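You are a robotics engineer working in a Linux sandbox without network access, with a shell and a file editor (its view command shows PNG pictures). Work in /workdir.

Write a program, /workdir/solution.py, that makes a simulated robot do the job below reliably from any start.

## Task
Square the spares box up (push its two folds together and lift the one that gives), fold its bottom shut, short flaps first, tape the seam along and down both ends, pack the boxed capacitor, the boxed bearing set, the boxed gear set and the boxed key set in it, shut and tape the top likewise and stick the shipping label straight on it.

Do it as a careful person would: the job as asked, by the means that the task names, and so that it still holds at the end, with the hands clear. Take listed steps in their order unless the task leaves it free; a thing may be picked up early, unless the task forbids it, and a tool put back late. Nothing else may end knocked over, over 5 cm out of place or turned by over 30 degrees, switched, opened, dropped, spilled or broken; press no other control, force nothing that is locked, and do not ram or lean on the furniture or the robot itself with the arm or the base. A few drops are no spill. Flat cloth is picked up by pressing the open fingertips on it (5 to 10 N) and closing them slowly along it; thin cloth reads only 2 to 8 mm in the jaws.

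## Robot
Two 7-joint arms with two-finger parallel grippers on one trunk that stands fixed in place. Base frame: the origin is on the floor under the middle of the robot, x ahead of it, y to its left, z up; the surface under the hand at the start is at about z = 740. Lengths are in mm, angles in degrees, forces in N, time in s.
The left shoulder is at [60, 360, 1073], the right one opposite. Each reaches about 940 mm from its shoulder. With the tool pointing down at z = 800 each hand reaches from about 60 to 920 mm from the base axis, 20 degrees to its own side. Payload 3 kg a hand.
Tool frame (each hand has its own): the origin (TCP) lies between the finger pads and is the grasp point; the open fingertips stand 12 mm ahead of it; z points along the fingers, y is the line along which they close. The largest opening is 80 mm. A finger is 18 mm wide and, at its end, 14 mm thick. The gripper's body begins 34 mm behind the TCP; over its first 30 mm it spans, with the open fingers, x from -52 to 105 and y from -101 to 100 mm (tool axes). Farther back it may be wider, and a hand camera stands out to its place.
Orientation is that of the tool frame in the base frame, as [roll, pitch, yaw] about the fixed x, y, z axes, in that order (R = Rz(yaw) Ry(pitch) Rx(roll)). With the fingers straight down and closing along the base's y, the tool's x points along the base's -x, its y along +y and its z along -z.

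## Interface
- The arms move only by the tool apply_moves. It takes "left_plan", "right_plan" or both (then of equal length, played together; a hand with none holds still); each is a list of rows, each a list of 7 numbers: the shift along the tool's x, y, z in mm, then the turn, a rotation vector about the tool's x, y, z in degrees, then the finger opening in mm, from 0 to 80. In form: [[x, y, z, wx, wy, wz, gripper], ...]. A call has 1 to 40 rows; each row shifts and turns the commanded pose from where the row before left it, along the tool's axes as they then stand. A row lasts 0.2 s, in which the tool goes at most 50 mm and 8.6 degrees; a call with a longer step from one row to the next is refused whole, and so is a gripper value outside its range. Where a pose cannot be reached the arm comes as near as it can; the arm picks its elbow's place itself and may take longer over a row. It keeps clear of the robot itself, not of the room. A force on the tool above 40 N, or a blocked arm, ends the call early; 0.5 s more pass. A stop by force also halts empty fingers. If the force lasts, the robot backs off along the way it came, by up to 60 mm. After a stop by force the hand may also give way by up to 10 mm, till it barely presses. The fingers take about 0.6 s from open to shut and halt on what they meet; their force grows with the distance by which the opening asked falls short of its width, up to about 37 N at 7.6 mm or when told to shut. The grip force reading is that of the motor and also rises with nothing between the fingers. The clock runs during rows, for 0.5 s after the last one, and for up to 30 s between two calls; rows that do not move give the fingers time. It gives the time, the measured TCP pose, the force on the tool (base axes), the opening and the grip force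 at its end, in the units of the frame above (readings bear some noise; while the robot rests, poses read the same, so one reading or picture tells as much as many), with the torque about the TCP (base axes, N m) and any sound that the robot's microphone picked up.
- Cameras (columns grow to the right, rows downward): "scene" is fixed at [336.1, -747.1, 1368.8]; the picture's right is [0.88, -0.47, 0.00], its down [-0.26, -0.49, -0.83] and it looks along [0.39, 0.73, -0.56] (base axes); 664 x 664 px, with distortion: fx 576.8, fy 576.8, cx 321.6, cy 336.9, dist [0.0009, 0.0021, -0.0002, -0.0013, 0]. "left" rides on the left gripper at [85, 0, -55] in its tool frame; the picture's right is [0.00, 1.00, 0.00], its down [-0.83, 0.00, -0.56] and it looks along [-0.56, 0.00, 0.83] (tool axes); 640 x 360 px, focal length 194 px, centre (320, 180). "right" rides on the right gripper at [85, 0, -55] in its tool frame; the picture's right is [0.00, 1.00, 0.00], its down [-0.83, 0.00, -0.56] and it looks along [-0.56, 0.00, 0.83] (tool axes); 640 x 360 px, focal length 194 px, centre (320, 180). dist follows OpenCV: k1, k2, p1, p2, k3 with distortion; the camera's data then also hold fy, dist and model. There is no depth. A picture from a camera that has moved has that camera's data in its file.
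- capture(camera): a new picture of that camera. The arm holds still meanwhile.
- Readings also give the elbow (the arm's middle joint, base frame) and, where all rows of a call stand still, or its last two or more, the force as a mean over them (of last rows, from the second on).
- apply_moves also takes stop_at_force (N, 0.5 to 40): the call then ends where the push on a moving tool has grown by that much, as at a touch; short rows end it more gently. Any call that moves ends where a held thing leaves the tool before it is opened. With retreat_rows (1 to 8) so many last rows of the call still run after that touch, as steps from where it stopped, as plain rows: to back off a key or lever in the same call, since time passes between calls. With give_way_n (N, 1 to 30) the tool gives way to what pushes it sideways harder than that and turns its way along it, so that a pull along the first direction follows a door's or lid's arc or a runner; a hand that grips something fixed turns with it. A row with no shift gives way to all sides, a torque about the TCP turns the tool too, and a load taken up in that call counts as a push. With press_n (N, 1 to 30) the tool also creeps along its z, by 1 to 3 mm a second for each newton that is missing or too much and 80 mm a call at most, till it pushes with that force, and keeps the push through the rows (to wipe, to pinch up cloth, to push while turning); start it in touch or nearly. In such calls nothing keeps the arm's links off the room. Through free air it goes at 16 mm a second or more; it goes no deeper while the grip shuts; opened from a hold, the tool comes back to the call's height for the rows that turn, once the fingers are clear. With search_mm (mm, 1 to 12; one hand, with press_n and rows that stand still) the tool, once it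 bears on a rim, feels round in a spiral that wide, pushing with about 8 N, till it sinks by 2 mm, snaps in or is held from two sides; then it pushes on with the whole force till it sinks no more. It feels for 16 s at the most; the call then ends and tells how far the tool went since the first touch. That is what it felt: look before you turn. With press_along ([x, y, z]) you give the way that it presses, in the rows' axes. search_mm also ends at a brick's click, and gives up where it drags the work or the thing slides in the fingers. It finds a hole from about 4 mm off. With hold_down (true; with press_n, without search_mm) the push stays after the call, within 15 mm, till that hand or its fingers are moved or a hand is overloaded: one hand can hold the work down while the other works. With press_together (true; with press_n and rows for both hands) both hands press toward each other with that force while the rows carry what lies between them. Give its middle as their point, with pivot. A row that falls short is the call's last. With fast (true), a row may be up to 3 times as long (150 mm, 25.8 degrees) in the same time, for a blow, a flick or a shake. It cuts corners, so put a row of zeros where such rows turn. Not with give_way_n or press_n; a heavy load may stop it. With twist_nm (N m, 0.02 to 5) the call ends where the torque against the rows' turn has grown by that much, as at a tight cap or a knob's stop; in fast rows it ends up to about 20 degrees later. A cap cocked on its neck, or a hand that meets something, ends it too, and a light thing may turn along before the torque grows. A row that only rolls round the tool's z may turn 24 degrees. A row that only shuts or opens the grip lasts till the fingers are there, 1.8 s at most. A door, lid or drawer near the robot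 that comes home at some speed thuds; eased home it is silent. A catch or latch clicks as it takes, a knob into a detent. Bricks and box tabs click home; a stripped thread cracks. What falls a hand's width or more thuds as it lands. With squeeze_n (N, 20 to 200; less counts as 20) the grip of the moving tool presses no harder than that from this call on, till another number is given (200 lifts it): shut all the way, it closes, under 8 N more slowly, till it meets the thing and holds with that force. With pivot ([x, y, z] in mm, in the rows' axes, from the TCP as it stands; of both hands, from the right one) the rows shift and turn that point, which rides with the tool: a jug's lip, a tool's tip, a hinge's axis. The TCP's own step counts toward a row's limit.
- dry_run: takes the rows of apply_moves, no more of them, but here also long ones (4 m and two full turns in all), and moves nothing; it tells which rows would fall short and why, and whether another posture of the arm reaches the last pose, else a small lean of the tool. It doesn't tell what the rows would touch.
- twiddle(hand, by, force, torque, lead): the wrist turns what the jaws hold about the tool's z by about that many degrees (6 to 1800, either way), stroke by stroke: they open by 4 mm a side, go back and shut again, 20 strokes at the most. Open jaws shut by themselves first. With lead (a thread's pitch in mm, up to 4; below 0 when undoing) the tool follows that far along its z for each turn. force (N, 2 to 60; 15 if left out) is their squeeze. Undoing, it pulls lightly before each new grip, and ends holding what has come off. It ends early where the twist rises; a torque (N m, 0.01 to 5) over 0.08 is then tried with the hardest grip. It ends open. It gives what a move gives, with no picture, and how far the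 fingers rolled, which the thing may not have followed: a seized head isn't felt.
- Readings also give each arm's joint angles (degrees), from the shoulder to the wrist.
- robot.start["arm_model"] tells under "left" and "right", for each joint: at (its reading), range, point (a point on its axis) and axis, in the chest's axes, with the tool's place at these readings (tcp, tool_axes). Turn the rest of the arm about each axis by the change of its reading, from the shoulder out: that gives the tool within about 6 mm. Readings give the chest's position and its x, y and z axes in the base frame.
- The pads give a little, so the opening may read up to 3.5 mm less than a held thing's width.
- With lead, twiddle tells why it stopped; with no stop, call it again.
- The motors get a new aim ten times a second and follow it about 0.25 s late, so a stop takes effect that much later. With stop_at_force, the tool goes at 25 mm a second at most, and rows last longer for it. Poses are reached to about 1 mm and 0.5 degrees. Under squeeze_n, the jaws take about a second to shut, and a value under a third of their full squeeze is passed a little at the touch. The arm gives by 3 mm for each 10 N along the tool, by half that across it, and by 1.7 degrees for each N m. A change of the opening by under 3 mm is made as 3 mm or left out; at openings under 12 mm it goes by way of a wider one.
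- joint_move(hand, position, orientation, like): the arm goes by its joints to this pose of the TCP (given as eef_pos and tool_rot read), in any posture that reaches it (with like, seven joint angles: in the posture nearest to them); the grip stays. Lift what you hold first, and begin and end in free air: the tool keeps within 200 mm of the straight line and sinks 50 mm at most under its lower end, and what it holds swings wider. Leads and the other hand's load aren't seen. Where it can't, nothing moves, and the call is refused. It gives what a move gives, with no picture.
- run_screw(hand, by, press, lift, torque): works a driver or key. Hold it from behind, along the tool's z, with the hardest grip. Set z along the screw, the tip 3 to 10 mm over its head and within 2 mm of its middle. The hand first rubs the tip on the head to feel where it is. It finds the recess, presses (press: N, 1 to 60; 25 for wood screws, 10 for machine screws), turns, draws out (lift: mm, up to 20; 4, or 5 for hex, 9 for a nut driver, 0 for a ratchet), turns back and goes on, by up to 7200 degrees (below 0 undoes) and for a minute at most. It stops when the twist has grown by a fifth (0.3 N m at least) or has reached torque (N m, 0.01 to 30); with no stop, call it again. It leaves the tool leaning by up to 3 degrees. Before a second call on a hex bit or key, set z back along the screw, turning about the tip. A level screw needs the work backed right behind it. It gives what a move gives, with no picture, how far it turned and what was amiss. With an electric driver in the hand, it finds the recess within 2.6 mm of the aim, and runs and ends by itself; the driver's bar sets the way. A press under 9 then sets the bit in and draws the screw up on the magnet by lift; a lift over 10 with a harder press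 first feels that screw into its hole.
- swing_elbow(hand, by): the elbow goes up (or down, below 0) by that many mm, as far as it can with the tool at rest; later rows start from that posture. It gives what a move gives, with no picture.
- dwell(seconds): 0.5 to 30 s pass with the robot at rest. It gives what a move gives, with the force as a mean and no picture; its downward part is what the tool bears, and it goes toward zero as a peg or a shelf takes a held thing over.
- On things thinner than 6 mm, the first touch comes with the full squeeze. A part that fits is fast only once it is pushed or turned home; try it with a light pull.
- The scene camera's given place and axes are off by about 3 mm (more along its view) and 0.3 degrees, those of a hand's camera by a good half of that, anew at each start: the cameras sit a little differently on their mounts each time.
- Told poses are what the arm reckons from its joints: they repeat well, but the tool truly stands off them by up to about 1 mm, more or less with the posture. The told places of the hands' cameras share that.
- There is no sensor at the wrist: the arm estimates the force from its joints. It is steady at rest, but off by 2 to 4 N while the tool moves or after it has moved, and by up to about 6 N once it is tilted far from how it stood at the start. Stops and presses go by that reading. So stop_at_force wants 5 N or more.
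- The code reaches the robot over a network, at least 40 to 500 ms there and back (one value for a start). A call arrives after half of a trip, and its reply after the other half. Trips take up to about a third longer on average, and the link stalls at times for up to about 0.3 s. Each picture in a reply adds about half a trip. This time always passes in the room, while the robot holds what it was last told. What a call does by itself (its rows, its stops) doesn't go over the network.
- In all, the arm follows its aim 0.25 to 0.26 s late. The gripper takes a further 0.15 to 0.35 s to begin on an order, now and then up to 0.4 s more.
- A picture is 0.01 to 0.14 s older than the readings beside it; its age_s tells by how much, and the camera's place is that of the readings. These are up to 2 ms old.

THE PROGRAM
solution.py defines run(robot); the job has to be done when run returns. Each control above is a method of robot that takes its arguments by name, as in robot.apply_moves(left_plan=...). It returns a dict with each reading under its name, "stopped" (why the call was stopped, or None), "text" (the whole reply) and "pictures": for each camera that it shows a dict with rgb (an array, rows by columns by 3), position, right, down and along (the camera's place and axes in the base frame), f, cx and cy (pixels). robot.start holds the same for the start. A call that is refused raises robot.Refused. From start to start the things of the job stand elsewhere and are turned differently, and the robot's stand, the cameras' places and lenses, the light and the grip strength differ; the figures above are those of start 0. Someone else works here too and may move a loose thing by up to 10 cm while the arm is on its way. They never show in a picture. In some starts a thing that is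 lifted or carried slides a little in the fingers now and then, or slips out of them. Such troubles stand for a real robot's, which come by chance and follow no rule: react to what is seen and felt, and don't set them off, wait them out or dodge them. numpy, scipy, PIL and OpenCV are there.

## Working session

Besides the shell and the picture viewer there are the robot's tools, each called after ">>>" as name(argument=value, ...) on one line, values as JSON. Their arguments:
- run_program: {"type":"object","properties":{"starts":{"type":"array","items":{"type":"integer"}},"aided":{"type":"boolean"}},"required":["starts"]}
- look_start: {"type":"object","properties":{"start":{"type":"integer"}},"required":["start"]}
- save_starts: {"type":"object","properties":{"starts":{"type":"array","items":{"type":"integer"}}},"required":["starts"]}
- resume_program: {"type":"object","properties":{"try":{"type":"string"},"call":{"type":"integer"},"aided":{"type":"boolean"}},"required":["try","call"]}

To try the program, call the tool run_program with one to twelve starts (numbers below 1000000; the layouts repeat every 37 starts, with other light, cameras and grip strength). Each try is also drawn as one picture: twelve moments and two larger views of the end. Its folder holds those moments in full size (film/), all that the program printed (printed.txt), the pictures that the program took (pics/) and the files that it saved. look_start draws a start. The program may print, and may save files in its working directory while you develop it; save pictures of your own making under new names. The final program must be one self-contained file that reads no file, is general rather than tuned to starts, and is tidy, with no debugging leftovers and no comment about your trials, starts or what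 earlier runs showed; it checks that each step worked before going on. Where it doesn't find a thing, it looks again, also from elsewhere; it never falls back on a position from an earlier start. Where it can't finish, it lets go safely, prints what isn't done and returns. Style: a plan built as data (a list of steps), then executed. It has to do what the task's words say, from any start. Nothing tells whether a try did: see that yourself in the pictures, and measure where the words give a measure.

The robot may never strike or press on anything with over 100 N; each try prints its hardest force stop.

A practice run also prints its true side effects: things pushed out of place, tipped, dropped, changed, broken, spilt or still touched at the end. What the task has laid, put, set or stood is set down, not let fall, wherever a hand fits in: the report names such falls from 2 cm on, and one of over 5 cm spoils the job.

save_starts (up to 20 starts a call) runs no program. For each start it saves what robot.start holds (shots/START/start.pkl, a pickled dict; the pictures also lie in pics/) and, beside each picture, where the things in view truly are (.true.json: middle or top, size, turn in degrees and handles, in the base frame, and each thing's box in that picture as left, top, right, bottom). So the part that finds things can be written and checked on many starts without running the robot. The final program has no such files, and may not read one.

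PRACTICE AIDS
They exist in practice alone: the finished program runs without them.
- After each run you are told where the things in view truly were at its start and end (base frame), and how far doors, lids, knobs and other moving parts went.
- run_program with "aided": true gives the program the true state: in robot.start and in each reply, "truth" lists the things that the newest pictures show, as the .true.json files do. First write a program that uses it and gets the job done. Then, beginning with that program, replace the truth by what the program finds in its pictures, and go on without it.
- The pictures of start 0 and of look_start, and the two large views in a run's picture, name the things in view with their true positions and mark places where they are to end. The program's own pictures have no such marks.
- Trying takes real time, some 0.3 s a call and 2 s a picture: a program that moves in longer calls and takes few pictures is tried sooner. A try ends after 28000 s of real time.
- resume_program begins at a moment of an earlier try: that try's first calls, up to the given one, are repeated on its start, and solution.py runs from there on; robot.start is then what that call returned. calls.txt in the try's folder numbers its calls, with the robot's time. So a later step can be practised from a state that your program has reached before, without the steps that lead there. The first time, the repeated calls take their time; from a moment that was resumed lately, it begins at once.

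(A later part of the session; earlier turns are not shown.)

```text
truly, at the start (base frame, mm): spares box middle [655.0, -4.0, 742.0], turned -73.0 degrees; boxed capacitor middle [592.0, 302.0, 767.0], turned -22.0 degrees; spares box inside top [612.0, -16.0, 818.0], turned -73.0 degrees; boxed bearing set middle [687.0, 264.0, 766.0], turned -16.0 degrees; boxed gear set middle [628.0, 401.0, 769.0], turned -27.0 degrees; boxed key set middle [726.0, 372.0, 765.0], turned -10.0 degrees; shipping label middle [910.0, -238.0, 815.0], turned -88.0 degrees; spares box back bottom flap middle [613.0, -173.0, 751.0], turned to 0.0 degrees (shut 90.0, open 0.0); spares box front bottom flap middle [569.0, -29.0, 742.0], turned to 0.0 degrees (shut 90.0, open 0.0); spares box left bottom flap middle [563.0, 6.0, 748.0], turned to 0.0 degrees (shut 90.0, open 0.0); spares box back wall middle [698.0, -147.0, 751.0], turned to 178.0 degrees (shut 90.0, open 0.0); spares box left wall middle [644.0, 30.0, 748.0], turned to 2.0 degrees (shut 90.0, open 0.0); picking board middle [657.0, 338.0, 746.0], turned -19.0 degrees; spares box back top flap middle [783.0, -122.0, 751.0], turned to 0.0 degrees (shut 90.0, open 0.0); spares box front top flap middle [740.0, 22.0, 742.0], turned to 0.0 degrees (shut 90.0, open 0.0); spares box left top flap middle [726.0, 55.0, 748.0], turned to 0.0 degrees (shut 90.0, open 0.0)
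truly, at the end (base frame, mm): spares box middle [608.0, -42.0, 792.0], turned 179.0 degrees; shipping label middle [609.0, 3.0, 845.0], turned -91.0 degrees; spares box front top flap middle [608.0, -4.0, 843.0], turned to 90.3 degrees (shut 90.0, open 0.0); spares box back top flap middle [609.0, 73.0, 843.0], turned to 90.2 degrees (shut 90.0, open 0.0); spares box right top flap middle [535.0, 35.0, 839.0], turned to 90.0 degrees (shut 90.0, open 0.0); spares box left top flap middle [683.0, 34.0, 839.0], turned to 90.0 degrees (shut 90.0, open 0.0); spares box back wall middle [610.0, 111.0, 792.0], turned to 90.1 degrees (shut 90.0, open 0.0); spares box right wall middle [497.0, 36.0, 792.0], turned to 89.9 degrees (shut 90.0, open 0.0); spares box left wall middle [721.0, 33.0, 792.0], turned to 89.9 degrees (shut 90.0, open 0.0); picking board middle [657.0, 338.0, 746.0], turned -19.0 degrees
truly, parts that move: spares box back bottom flap turns from 90 (shut) to 0 (open) degrees: 0 at the start, -9.6 to 90.3 on the way, 90 at the end; spares box front bottom flap turns from 90 (shut) to 0 (open) degrees: 0 at the start, -0.7 to 90.3 on the way, 90 at the end; spares box left bottom flap turns from 90 (shut) to 0 (open) degrees: 0 at the start, -0.5 to 115.1 on the way, 89.7 at the end; spares box back wall turns from 90 (shut) to 0 (open) degrees: 178 at the start, 45 to 178 on the way, 90.1 at the end; spares box left wall turns from 90 (shut) to 0 (open) degrees: 2 at the start, 2 to 135 on the way, 89.9 at the end; spares box back top flap turns from 90 (shut) to 0 (open) degrees: 0 at the start, -61 to 90.3 on the way, 90.2 at the end; spares box front top flap turns from 90 (shut) to 0 (open) degrees: 0 at the start, -61.1 to 90.3 on the way, 90.3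 at the end; spares box left top flap turns from 90 (shut) to 0 (open) degrees: 0 at the start, 0 to 114.4 on the way, 90 at the end
The box is packed, taped and labelled.

start 180: the program ran to its end; ended at 1079 s after 474 calls; force stops 0; side effects: none; picture: runs/089_start180/film.png
truly, at the start (base frame, mm): spares box middle [585.0, -143.0, 742.0], turned -89.0 degrees; boxed capacitor middle [772.0, 316.0, 767.0], turned -174.0 degrees; spares box inside top [541.0, -144.0, 818.0], turned -89.0 degrees; boxed bearing set middle [671.0, 305.0, 766.0], turned -169.0 degrees; boxed gear set middle [786.0, 212.0, 769.0], turned -179.0 degrees; boxed key set middle [686.0, 191.0, 765.0], turned -162.0 degrees; shipping label middle [845.0, -283.0, 815.0], turned -107.0 degrees; picking board middle [731.0, 254.0, 746.0], turned -171.0 degrees; spares box back wall middle [589.0, -293.0, 751.0], turned to 178.0 degrees (shut 90.0, open 0.0); spares box back top flap middle [678.0, -291.0, 751.0], turned to 0.0 degrees (shut 90.0, open 0.0); spares box front top flap middle [674.0, -141.0, 742.0], turned to 0.0 degrees (shut 90.0, open 0.0); spares box left top flap middle [670.0, -106.0, 748.0], turned to 0.0 degrees (shut 90.0, open 0.0); spares box left wall middle [585.0, -108.0, 748.0], turned to 2.0 degrees (shut 90.0, open 0.0); spares box right top flap middle [675.0, -326.0, 744.0], turned to -0.0 degrees (shut 90.0, open 0.0); spares box right wall middle [590.0, -328.0, 744.0], turned to 2.0 degrees (shut 90.0, open 0.0); spares box back bottom flap middle [500.0, -295.0, 751.0], turned to 0.0 degrees (shut 90.0, open 0.0)
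truly, at the end (base frame, mm): spares box middle [589.0, -74.0, 792.0], turned 179.0 degrees; shipping label middle [590.0, -27.0, 845.0], turned -91.0 degrees; spares box front top flap middle [590.0, -36.0, 843.0], turned to 90.3 degrees (shut 90.0, open 0.0); spares box back top flap middle [591.0, 42.0, 843.0], turned to 90.2 degrees (shut 90.0, open 0.0); spares box right top flap middle [517.0, 5.0, 839.0], turned to 90.0 degrees (shut 90.0, open 0.0); spares box left top flap middle [664.0, 1.0, 839.0], turned to 90.0 degrees (shut 90.0, open 0.0); spares box back wall middle [592.0, 80.0, 792.0], turned to 90.3 degrees (shut 90.0, open 0.0); spares box right wall middle [479.0, 5.0, 792.0], turned to 89.7 degrees (shut 90.0, open 0.0); spares box left wall middle [702.0, 1.0, 792.0], turned to 89.7 degrees (shut 90.0, open 0.0); picking board middle [731.0, 254.0, 746.0], turned -171.0 degrees
truly, parts that move: spares box back wall turns from 90 (shut) to 0 (open) degrees: 178 at the start, 45.4 to 178 on the way, 90.3 at the end; spares box back top flap turns from 90 (shut) to 0 (open) degrees: 0 at the start, -60.8 to 90.3 on the way, 90.2 at the end; spares box front top flap turns from 90 (shut) to 0 (open) degrees: 0 at the start, -60.8 to 90.3 on the way, 90.3 at the end; spares box left top flap turns from 90 (shut) to 0 (open) degrees: 0 at the start, -1.4 to 114.5 on the way, 90 at the end; spares box left wall turns from 90 (shut) to 0 (open) degrees: 2 at the start, 2 to 134.6 on the way, 89.7 at the end; spares box right top flap turns from 90 (shut) to 0 (open) degrees: -0 at the start, -0.4 to 115.5 on the way, 90 at the end; spares box right wall turns from 90 (shut) to 0 (open) degrees: 2 at the start, 2 to 134.6 on the way, 89.7 at the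 end; spares box back bottom flap turns from 90 (shut) to 0 (open) degrees: 0 at the start, -9.1 to 90.3 on the way, 90 at the end
pack the gear set: the hand met the gear set instead of taking it
The box is packed, taped and labelled.

start 183: the program ran to its end; ended at 1122 s after 476 calls; force stops 0; side effects: none; picture: runs/089_start183/film.png
truly, at the start (base frame, mm): spares box middle [675.0, -120.0, 742.0], turned -90.0 degrees; boxed capacitor middle [797.0, 250.0, 767.0], turned -123.0 degrees; spares box inside top [630.0, -120.0, 818.0], turned -90.0 degrees; boxed bearing set middle [741.0, 165.0, 766.0], turned -118.0 degrees; boxed gear set middle [886.0, 195.0, 769.0], turned -128.0 degrees; boxed key set middle [839.0, 104.0, 765.0], turned -112.0 degrees; shipping label middle [899.0, -345.0, 815.0], turned -90.0 degrees; spares box back bottom flap middle [586.0, -270.0, 751.0], turned to 0.0 degrees (shut 90.0, open 0.0); spares box back wall middle [675.0, -270.0, 751.0], turned to 178.0 degrees (shut 90.0, open 0.0); spares box right bottom flap middle [590.0, -305.0, 744.0], turned to -0.0 degrees (shut 90.0, open 0.0); spares box right wall middle [675.0, -305.0, 744.0], turned to 2.0 degrees (shut 90.0, open 0.0); spares box front bottom flap middle [586.0, -120.0, 742.0], turned to 0.0 degrees (shut 90.0, open 0.0); spares box left bottom flap middle [590.0, -85.0, 748.0], turned to 0.0 degrees (shut 90.0, open 0.0); spares box left wall middle [675.0, -85.0, 748.0], turned to 2.0 degrees (shut 90.0, open 0.0); spares box back top flap middle [764.0, -270.0, 751.0], turned to 0.0 degrees (shut 90.0, open 0.0); spares box right top flap middle [760.0, -305.0, 744.0], turned to -0.0 degrees (shut 90.0, open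 0.0)
truly, at the end (base frame, mm): spares box middle [611.0, -142.0, 792.0], turned 178.0 degrees; shipping label middle [610.0, -96.0, 845.0], turned -93.0 degrees; spares box front top flap middle [613.0, -104.0, 843.0], turned to 90.2 degrees (shut 90.0, open 0.0); spares box back top flap middle [614.0, -26.0, 843.0], turned to 90.1 degrees (shut 90.0, open 0.0); spares box right top flap middle [540.0, -62.0, 839.0], turned to 89.9 degrees (shut 90.0, open 0.0); spares box left top flap middle [687.0, -68.0, 839.0], turned to 89.9 degrees (shut 90.0, open 0.0); spares box back wall middle [615.0, 12.0, 792.0], turned to 90.9 degrees (shut 90.0, open 0.0); spares box right wall middle [501.0, -61.0, 792.0], turned to 89.1 degrees (shut 90.0, open 0.0); spares box left wall middle [725.0, -69.0, 792.0], turned to 89.1 degrees (shut 90.0, open 0.0); spares box front bottom flap middle [613.0, -104.0, 742.0], turned to 90.0 degrees (shut 90.0, open 0.0); picking board middle [819.0, 179.0, 746.0], turned -121.0 degrees
truly, parts that move: spares box back bottom flap turns from 90 (shut) to 0 (open) degrees: 0 at the start, -10.4 to 90.3 on the way, 90 at the end; spares box back wall turns from 90 (shut) to 0 (open) degrees: 178 at the start, 47 to 178 on the way, 90.9 at the end; spares box right bottom flap turns from 90 (shut) to 0 (open) degrees: -0 at the start, -1 to 114.9 on the way, 89.7 at the end; spares box right wall turns from 90 (shut) to 0 (open) degrees: 2 at the start, 2 to 132.9 on the way, 89.1 at the end; spares box front bottom flap turns from 90 (shut) to 0 (open) degrees: 0 at the start, -0.3 to 90.3 on the way, 90 at the end; spares box left bottom flap turns from 90 (shut) to 0 (open) degrees: 0 at the start, -4.6 to 114.6 on the way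, 89.7 at the end; spares box left wall turns from 90 (shut) to 0 (open) degrees: 2 at the start, 2 to 132.9 on the way, 89.1 at the end; spares box back top flap turns from 90 (shut) to 0 (open) degrees: 0 at the start, -60.9 to 90.2 on the way, 90.1 at the end
tape the bottom: the right hand stopped (stopped in row 6 (right hand): the held thing left the tool; the commanded pose is now the measured one)
The box is packed, taped and labelled.
```

```bash
cd /workdir; md5sum solution.py; diff -r src /tmp/src_088 && echo same; python3 dev/verify.py 089 088; ls runs/089_start177/pics | grep png | tr '\n' ' '
```

```text
207c22c5d60f2f7bfaa1a31b3398dc05  solution.py
same
000_left.png 000_right.png 000_scene.png 002_left.png 003_right.png 006_left.png 007_right.png 016_left.png 017_right.png 033_left.png 034_right.png 050_left.png 051_right.png 063_left.png 064_right.png 076_left.png 077_right.png 088_left.png 089_right.png 100_left.png 101_right.png 112_left.png 113_right.png 
```

View /workdir/v/a.png

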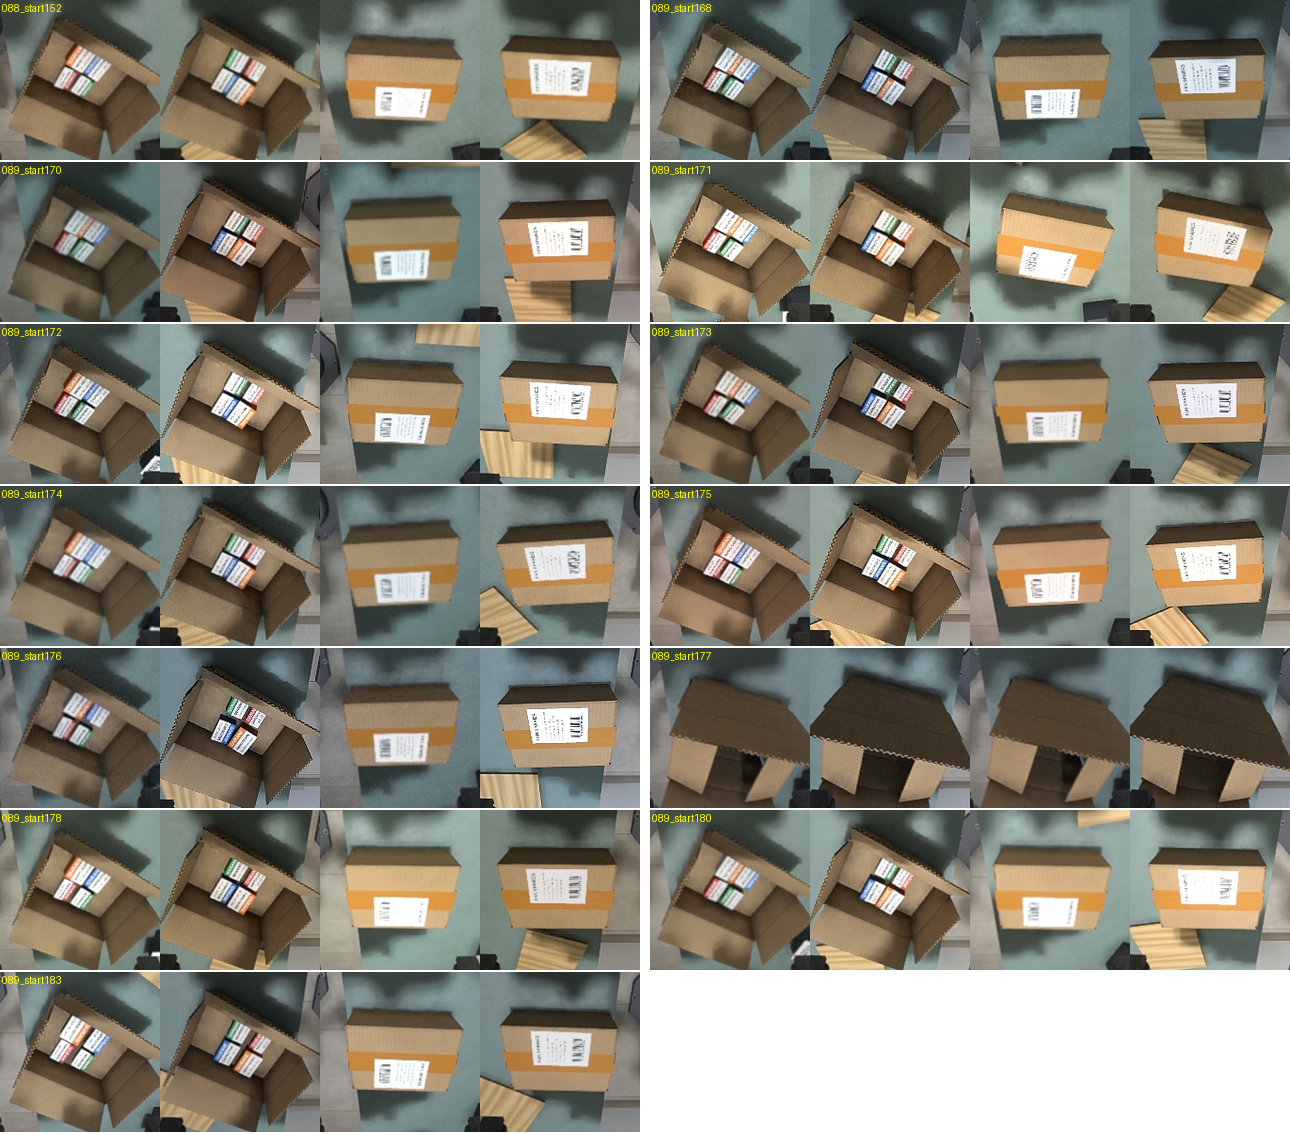

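View /workdir/runs/089_start177/film.png

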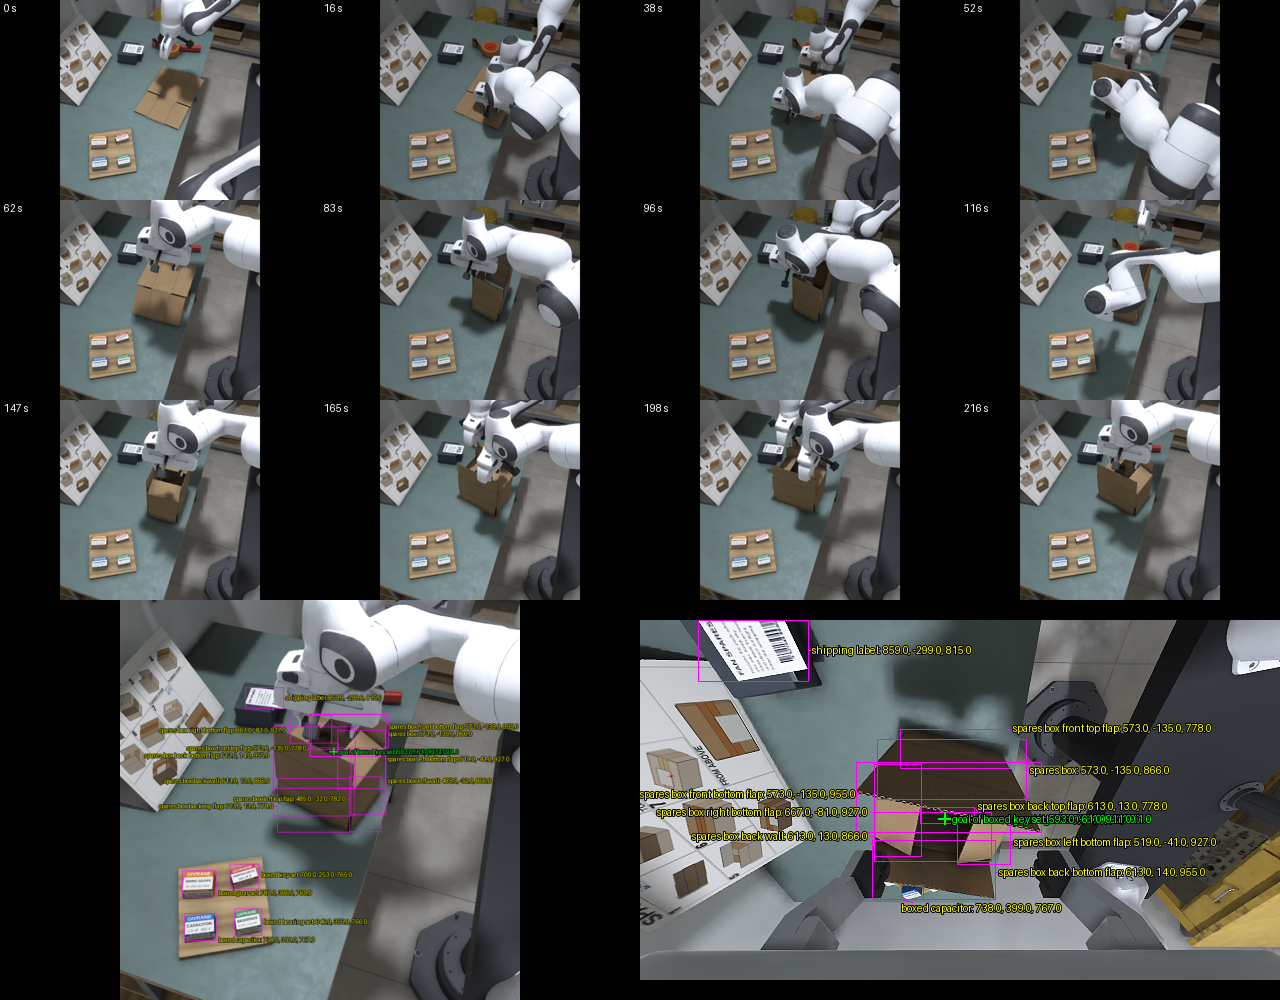

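```bash
cd /workdir && md5sum solution.py && cat src/60_box.py
```

```text
207c22c5d60f2f7bfaa1a31b3398dc05  solution.py
# ---------------------------------------------------------------------------- squaring the box up

def drag_flat_box(arms, box, goal):
    """Press the flat box with both hands, slide it to a place and turn it there."""
    line = Frame(box.x, box.y, -90 - (goal.yaw - box.yaw) / 2)
    there = Frame(goal.x, goal.y, line.yaw)

    def press(frame, hand, height):
        outward, lean = -SIDE[hand] * frame.u, 12 * ramp(span(hand, line.at(up=50), -Z), 690, 740)
        return tips_at(frame.at(0, -45, height) + 100 * outward, leaning(outward, lean), outward, 40)

    arms.travel_both(lambda hand: press(line, hand, 90))
    arms.both(lambda hand: [press(line, hand, 20)], step=25)
    arms.both(lambda hand: [press(line, hand, 6)], step=4, rest=1)
    path = [there.moved(by=angle) for angle in steps(0, goal.yaw - box.yaw, 6)]
    arms.both(lambda hand: [press(frame, hand, 6) for frame in path], step=14)
    arms.both(lambda hand: [press(path[-1], hand, 30)], step=15)


def place_flat_box(bench):
    """Bring the flat box to lie across the table, bottom flaps toward the robot, with room at its folds."""
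    for _ in range(7):
        box = bench.see_flat_box()
        goal = bench.flat_spot(box)
        if abs(box.yaw + 90) < 6 and box.distance(goal) < 22:
            return
        drag_flat_box(bench.arms, box, goal)
        bench.places[FLAT.name] = goal
    raise Trouble("the flat box does not follow the hands")


def fold_pushers(box, corner, roll, push):
    """Waypoints of two shut hands that hold the box by its outer folds at a corner angle.

    At roll 0 the box rests on its short wall, at 1 the folds are level, at 2 it rests on its long wall.
    """
    long, short = 2 * HALF_LONG, 2 * HALF_WIDE
    level = np.degrees(np.arctan2(long * sin(corner), short + long * cos(corner)))
    tilt = np.interp(roll, [0, 1, 2], [0, level, corner])
    foot = box.at(HALF_LONG - HALF_WIDE, 0, CARD + 1 + 2 * min(roll, 2 - roll))
    folds = {"left": foot + long * (Z * sin(corner - tilt) - box.u * cos(corner - tilt)),
             "right": foot + short * (Z * sin(tilt) + box.u * cos(tilt))}
    inward = unit(folds["right"] - folds["left"]) * (push - 1.4 * CARD * min(1.41, 1 / cos(corner / 2)) * sin(corner / 2))
    leans = {"left": np.clip((corner - 60) * 0.5, 0, 36), "right": np.clip((corner - 90) * 0.3, 0, 10)}
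    waypoints = {}
    for hand in HANDS:
        outward = -SIDE[hand] * box.u
        camera, _, fingers = tool(leaning(outward, leans[hand]), outward).T
        waypoints[hand] = tips_at(folds[hand] + SIDE[hand] * inward + 3 * fingers + 9 * camera, fingers, camera, 0)
    return waypoints


def open_box(bench):
    """Push the folds together, lift the one that gives and bend the creases past square."""
    arms = bench.arms
    place_flat_box(bench)
    box = bench.box

    def follow(states, **options):
        """After a jolt the hands go on from where they are, since a box let go half way falls on any side."""
        path = [fold_pushers(box, *state) for state in states]
        try:
            arms.both(lambda hand: [pair[hand] for pair in path], **options)
        except Trouble:
            done = np.argmin([sum(np.linalg.norm(pair[hand][0] - arms.aim[hand][0]) for hand in HANDS) for pair in path])
            arms.both(lambda hand: [path[done][hand]], step=3, rest=2)
            arms.both(lambda hand: [pair[hand] for pair in path[done:]], **options)

    apart = fold_pushers(box, 0, 0, -11)
    arms.travel_both(lambda hand: shifted(apart[hand], 90 * Z, 0))
    arms.both(lambda hand: [shifted(apart[hand], 18 * Z)], step=25)
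    if arms.both(lambda hand: [apart[hand]], step=4, stop_at_force=12):
        raise Trouble("a hand met something beside the flat box")
    follow([(0, 0, 7)], step=3, rest=2)
    follow([(corner, 0, 8) for corner in range(2, 17, 2)], step=6, rest=2)
    follow([(corner, ramp(corner, 16, 46), 8 - 5 * ramp(corner, 16, 50)) for corner in range(18, 131, 4)], step=12)
    arms.wait(6)
    follow([(corner, 2 - ramp(corner, 40, 90), 3) for corner in range(126, 39, -4)], step=15)
    arms.both(lambda hand: [shifted(arms.aim[hand], -SIDE[hand] * 40 * box.u)], step=10)
    bench.box = box.moved(-25)


def is_open(bench):
    return bench.see_box(corner=(30, 55)).corner > 30


def pinch(box, hand, mid, opening=None, lift=0.0, corner=90.0, along=85.0, lean=0.0, spread=0.0):
    """The waypoint at which a hand holds a long flap of the standing box near its upper corner."""
    side, slant = SIDE[hand], HALF_WIDE + CARD / 2
    hinge = box.at(side * (slant * cos(corner) - along), side * slant * sin(corner), mid + LONG_HINGE)
    bend = turn(box.u, -side * spread)
    axes = bend @ tool(leaning(-side * box.u, lean), -side * box.u)
    return hinge + bend @ Z * (FLAP - 6 + lift), axes, opening


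def check_pinch(arms, hands):
    for hand in hands:
        if not 1.2 < arms.width(hand) < 6:
            raise Trouble(f"the {hand} hand does not hold its flap")


def stand_box(bench):
    """Take the lying box by its upper long flap and stand it on its top flaps."""
    arms, box, corner = bench.arms, bench.box, bench.form.corner
    goal, lying, standing = bench.spot(lengthwise=False), LYING.mid(bench.form), BOTTOM_UP.mid(bench.form)

    def hold(share, lift=0.0, opening=None):
        frame = box.toward(goal, share)
        position, axes, _ = pinch(frame, "left", 0, lift=lift, corner=corner, along=92)
        tip = turn(frame.u, 90 * (1 - share))
        height = np.interp(share, [0, 0.2, 0.8, 1], [lying, 165, 165, standing + 8])
        return frame.at(up=height) + tip @ (position - frame.at()), turn(frame.u, -14 * (1 - share)) @ tip @ axes, opening

    path = [hold(share) for share in steps(0.1, 1, 0.1)]
    arms.park("right")
    arms.travel({"left": shifted(hold(0, 45), 70 * Z, 45)}, ahead=lambda _: [hold(0, 45), hold(0), *path])
    arms.go("left", hold(0, 45), step=25)
    if arms.go("left", hold(0), step=5, stop_at_force=10):
        raise Trouble("the hand met the flap instead of taking it")
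    arms.grip(["left"], 0)
    check_pinch(arms, ["left"])
    arms.go("left", *path, step=20, spin=5, rest=2)
    check_pinch(arms, ["left"])
    arms.go("left", shifted(hold(1), -8 * Z), step=3, rest=1)
    arms.grip(["left"], 40)
    bench.box = goal


def is_standing(bench):
    bench.see_box(stance=BOTTOM_UP, corner=(55, 75))
    return bench.stance == BOTTOM_UP


def take_flaps(bench, hold, ahead):
    """Pinch both long flaps of the standing box, at the waypoints that hold gives for a box and a hand.

    ahead gives for each hand where it will take its flap.
    """
    arms, spread = bench.arms, {"left": -bench.form.left, "right": -bench.form.right}

    def first(hand, **options):
        return hold(bench.box, hand, corner=bench.form.corner, spread=max(0, spread[hand] - 6), **options)

    arms.travel_both(lambda hand: first(hand, opening=54, lift=45), ahead=lambda hand: [first(hand), *ahead(hand)])
    if arms.both(lambda hand: [first(hand)], step=5, stop_at_force=10):
        raise Trouble("a hand met a flap instead of taking it")
    arms.grip(HANDS, 0)
    check_pinch(arms, HANDS)
    bench.weakness = 1 - ramp(arms.reply["right_gripper_force"], 22, 28)


def release_flaps(arms):
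    arms.grip(HANDS, 44)
    arms.both(lambda hand: [backed(arms.aim[hand], 45)], step=25)


def square_box(bench):
    """Bend the standing box past square by its long flaps, so that it stays square."""
    arms, hold = bench.arms, partial(pinch, mid=bench.mid, along=92, lean=15)
    start, goal, corner = bench.box, bench.spot(lengthwise=False), bench.form.corner
    farthest = 132 if corner < 90 else 75
    take_flaps(bench, hold, lambda hand: [hold(goal, hand, corner=farthest)])
    arms.both(lambda hand: [hold(start.toward(goal, share), hand, corner=corner + (farthest - corner) * share)
                            for share in steps(0, 1, 0.08)], step=10, rest=10)
    arms.both(lambda hand: [hold(goal, hand, corner=angle) for angle in steps(farthest, 90, 6)], step=10, rest=2)
    release_flaps(arms)
    bench.box = goal


def is_square(bench):
    return abs(bench.see_box(corner=(70, 90)).corner - 90) < 3


def slide_box(bench, goal, spreads=()):
    """Take the standing box by its long flaps, set these upright, slide the box to a place and spread them there."""
    arms = bench.arms
    bench.box = start = bench.box.facing(-45)
    farthest = max(span("left", pinch(box, "left", bench.mid, lift=45)[0], -Z) for box in (start, goal))

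    def hold(box, hand, **options):
        return pinch(box, hand, bench.mid, lean=18 * ramp(farthest, 660, 700) * (hand == "left"), **options)

    take_flaps(bench, hold, lambda hand: [hold(start, hand)] + [hold(goal, hand, spread=angle) for angle in (0, *spreads)])
    arms.both(lambda hand: [hold(start, hand, corner=bench.form.corner)], step=7, spin=5)
    arms.both(lambda hand: [hold(start.toward(goal, share), hand) for share in steps(0, 1, 0.06)], step=15, rest=1)
    bench.box = bench.station = goal
    for first, last in zip((0, *spreads), spreads):
        arms.both(lambda hand: [hold(goal, hand, spread=angle) for angle in steps(first, last, 5)],
                  step=7, rest=12 if last > first else 1)
    release_flaps(arms)


def turn_box(bench, lengthwise):
    slide_box(bench, bench.spot(lengthwise))


def is_turned(bench, lengthwise):
    bench.see_box(right=(0, -20), left=(0, -20))
    goal = bench.spot(lengthwise)
    return abs(wrap(bench.box.yaw - goal.yaw, 180)) < 6 and bench.box.distance(goal) < 18


def shove_box(bench, goal):
    """Slide the folded box to a place, unless it is about there, with open hands astride two opposite corners."""
    arms, start = bench.arms, bench.box.facing(0)
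    if start.distance(goal) < 35 and abs(start.yaw - goal.yaw) < 12:
        return False

    def fork(box, hand, gap, up=-27):
        side = SIDE[hand]
        outward = side * unit(box.v - box.u)
        corner = box.at(-side * (HALF_LONG + CARD), side * (HALF_WIDE + CARD), bench.mid + LONG_HINGE + up)
        return tips_at(corner + (gap - 31) * outward, leaning(side * box.v, 20), outward, 80)

    path = [start.toward(goal, share) for share in steps(0, 1, 0.1)]
    arms.travel_both(lambda hand: fork(start, hand, 16, 45), ahead=lambda hand: [fork(box, hand, 0) for box in path])
    if arms.both(lambda hand: [fork(start, hand, 16)], step=5, stop_at_force=10):
        raise Trouble("a hand met the box instead of going astride it")
    arms.both(lambda hand: [fork(box, hand, 2) for box in path], step=8, spin=4, rest=1)
    arms.both(lambda hand: [fork(goal, hand, 12), fork(goal, hand, 12, 60)], step=15)
    bench.box = goal
    bench.see_box()
    return True


def turn_over(bench):
    """Clamp the box between both hands, by its long walls, and roll it end over end."""
    shove_box(bench, bench.spot(lengthwise=True, turning=True))
    arms, box = bench.arms, bench.box.facing(0)
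    grip_height, height = 97.0, bench.mid + LID + 1

    def clamp(hand, angle, gap, lift):
        inward, camera, lean = -SIDE[hand] * box.v, turn(box.v, angle) @ -Z, 11 * cos(angle)
        up = (HALF_LONG + CARD) * sin(angle) + max(grip_height * cos(angle), (grip_height - height) * cos(angle))
        tips = box.at(up=up + lift) - inward * (HALF_WIDE + CARD + 7 * abs(sin(lean)) + gap)
        return tips_at(tips, inward * cos(lean) + camera * sin(lean), camera, 80)

    def roll(hand):
        return [clamp(hand, angle, -4, 12) for angle in range(0, 181, 6)]

    arms.travel_both(lambda hand: clamp(hand, 0, 45, 120), ahead=roll)
    if arms.both(lambda hand: [clamp(hand, 0, 20, 30), clamp(hand, 0, 10, 0)], step=25):
        raise Trouble("a hand met something beside the box")
    arms.both(lambda hand: [clamp(hand, 0, -4, 0)], step=4, rest=2)
    arms.both(roll, step=15)
    arms.both(lambda hand: [clamp(hand, 180, -4, -2)], step=3, rest=2)
    arms.both(lambda hand: [clamp(hand, 180, 20, 0), clamp(hand, 180, 60, 200)], step=25)


def is_upright(bench):
    """The box has about the same outline either way up, but its taped seam shows only while it is bottom up."""
    bench.see_box(stance=UPRIGHT)
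    seam = bench.box.place([[(along, 0, REACH_OF_FLAPS + LID) for along in steps(-80, 80, 10)]])
    upright = np.nanmean([view.read(view.only("tape"), seam) for view in bench.views]) < 0.6
    bench.stance, bench.form = (UPRIGHT, Form()) if upright else (BOTTOM_UP, Form(90, 90, 90, 90))
    return upright
```

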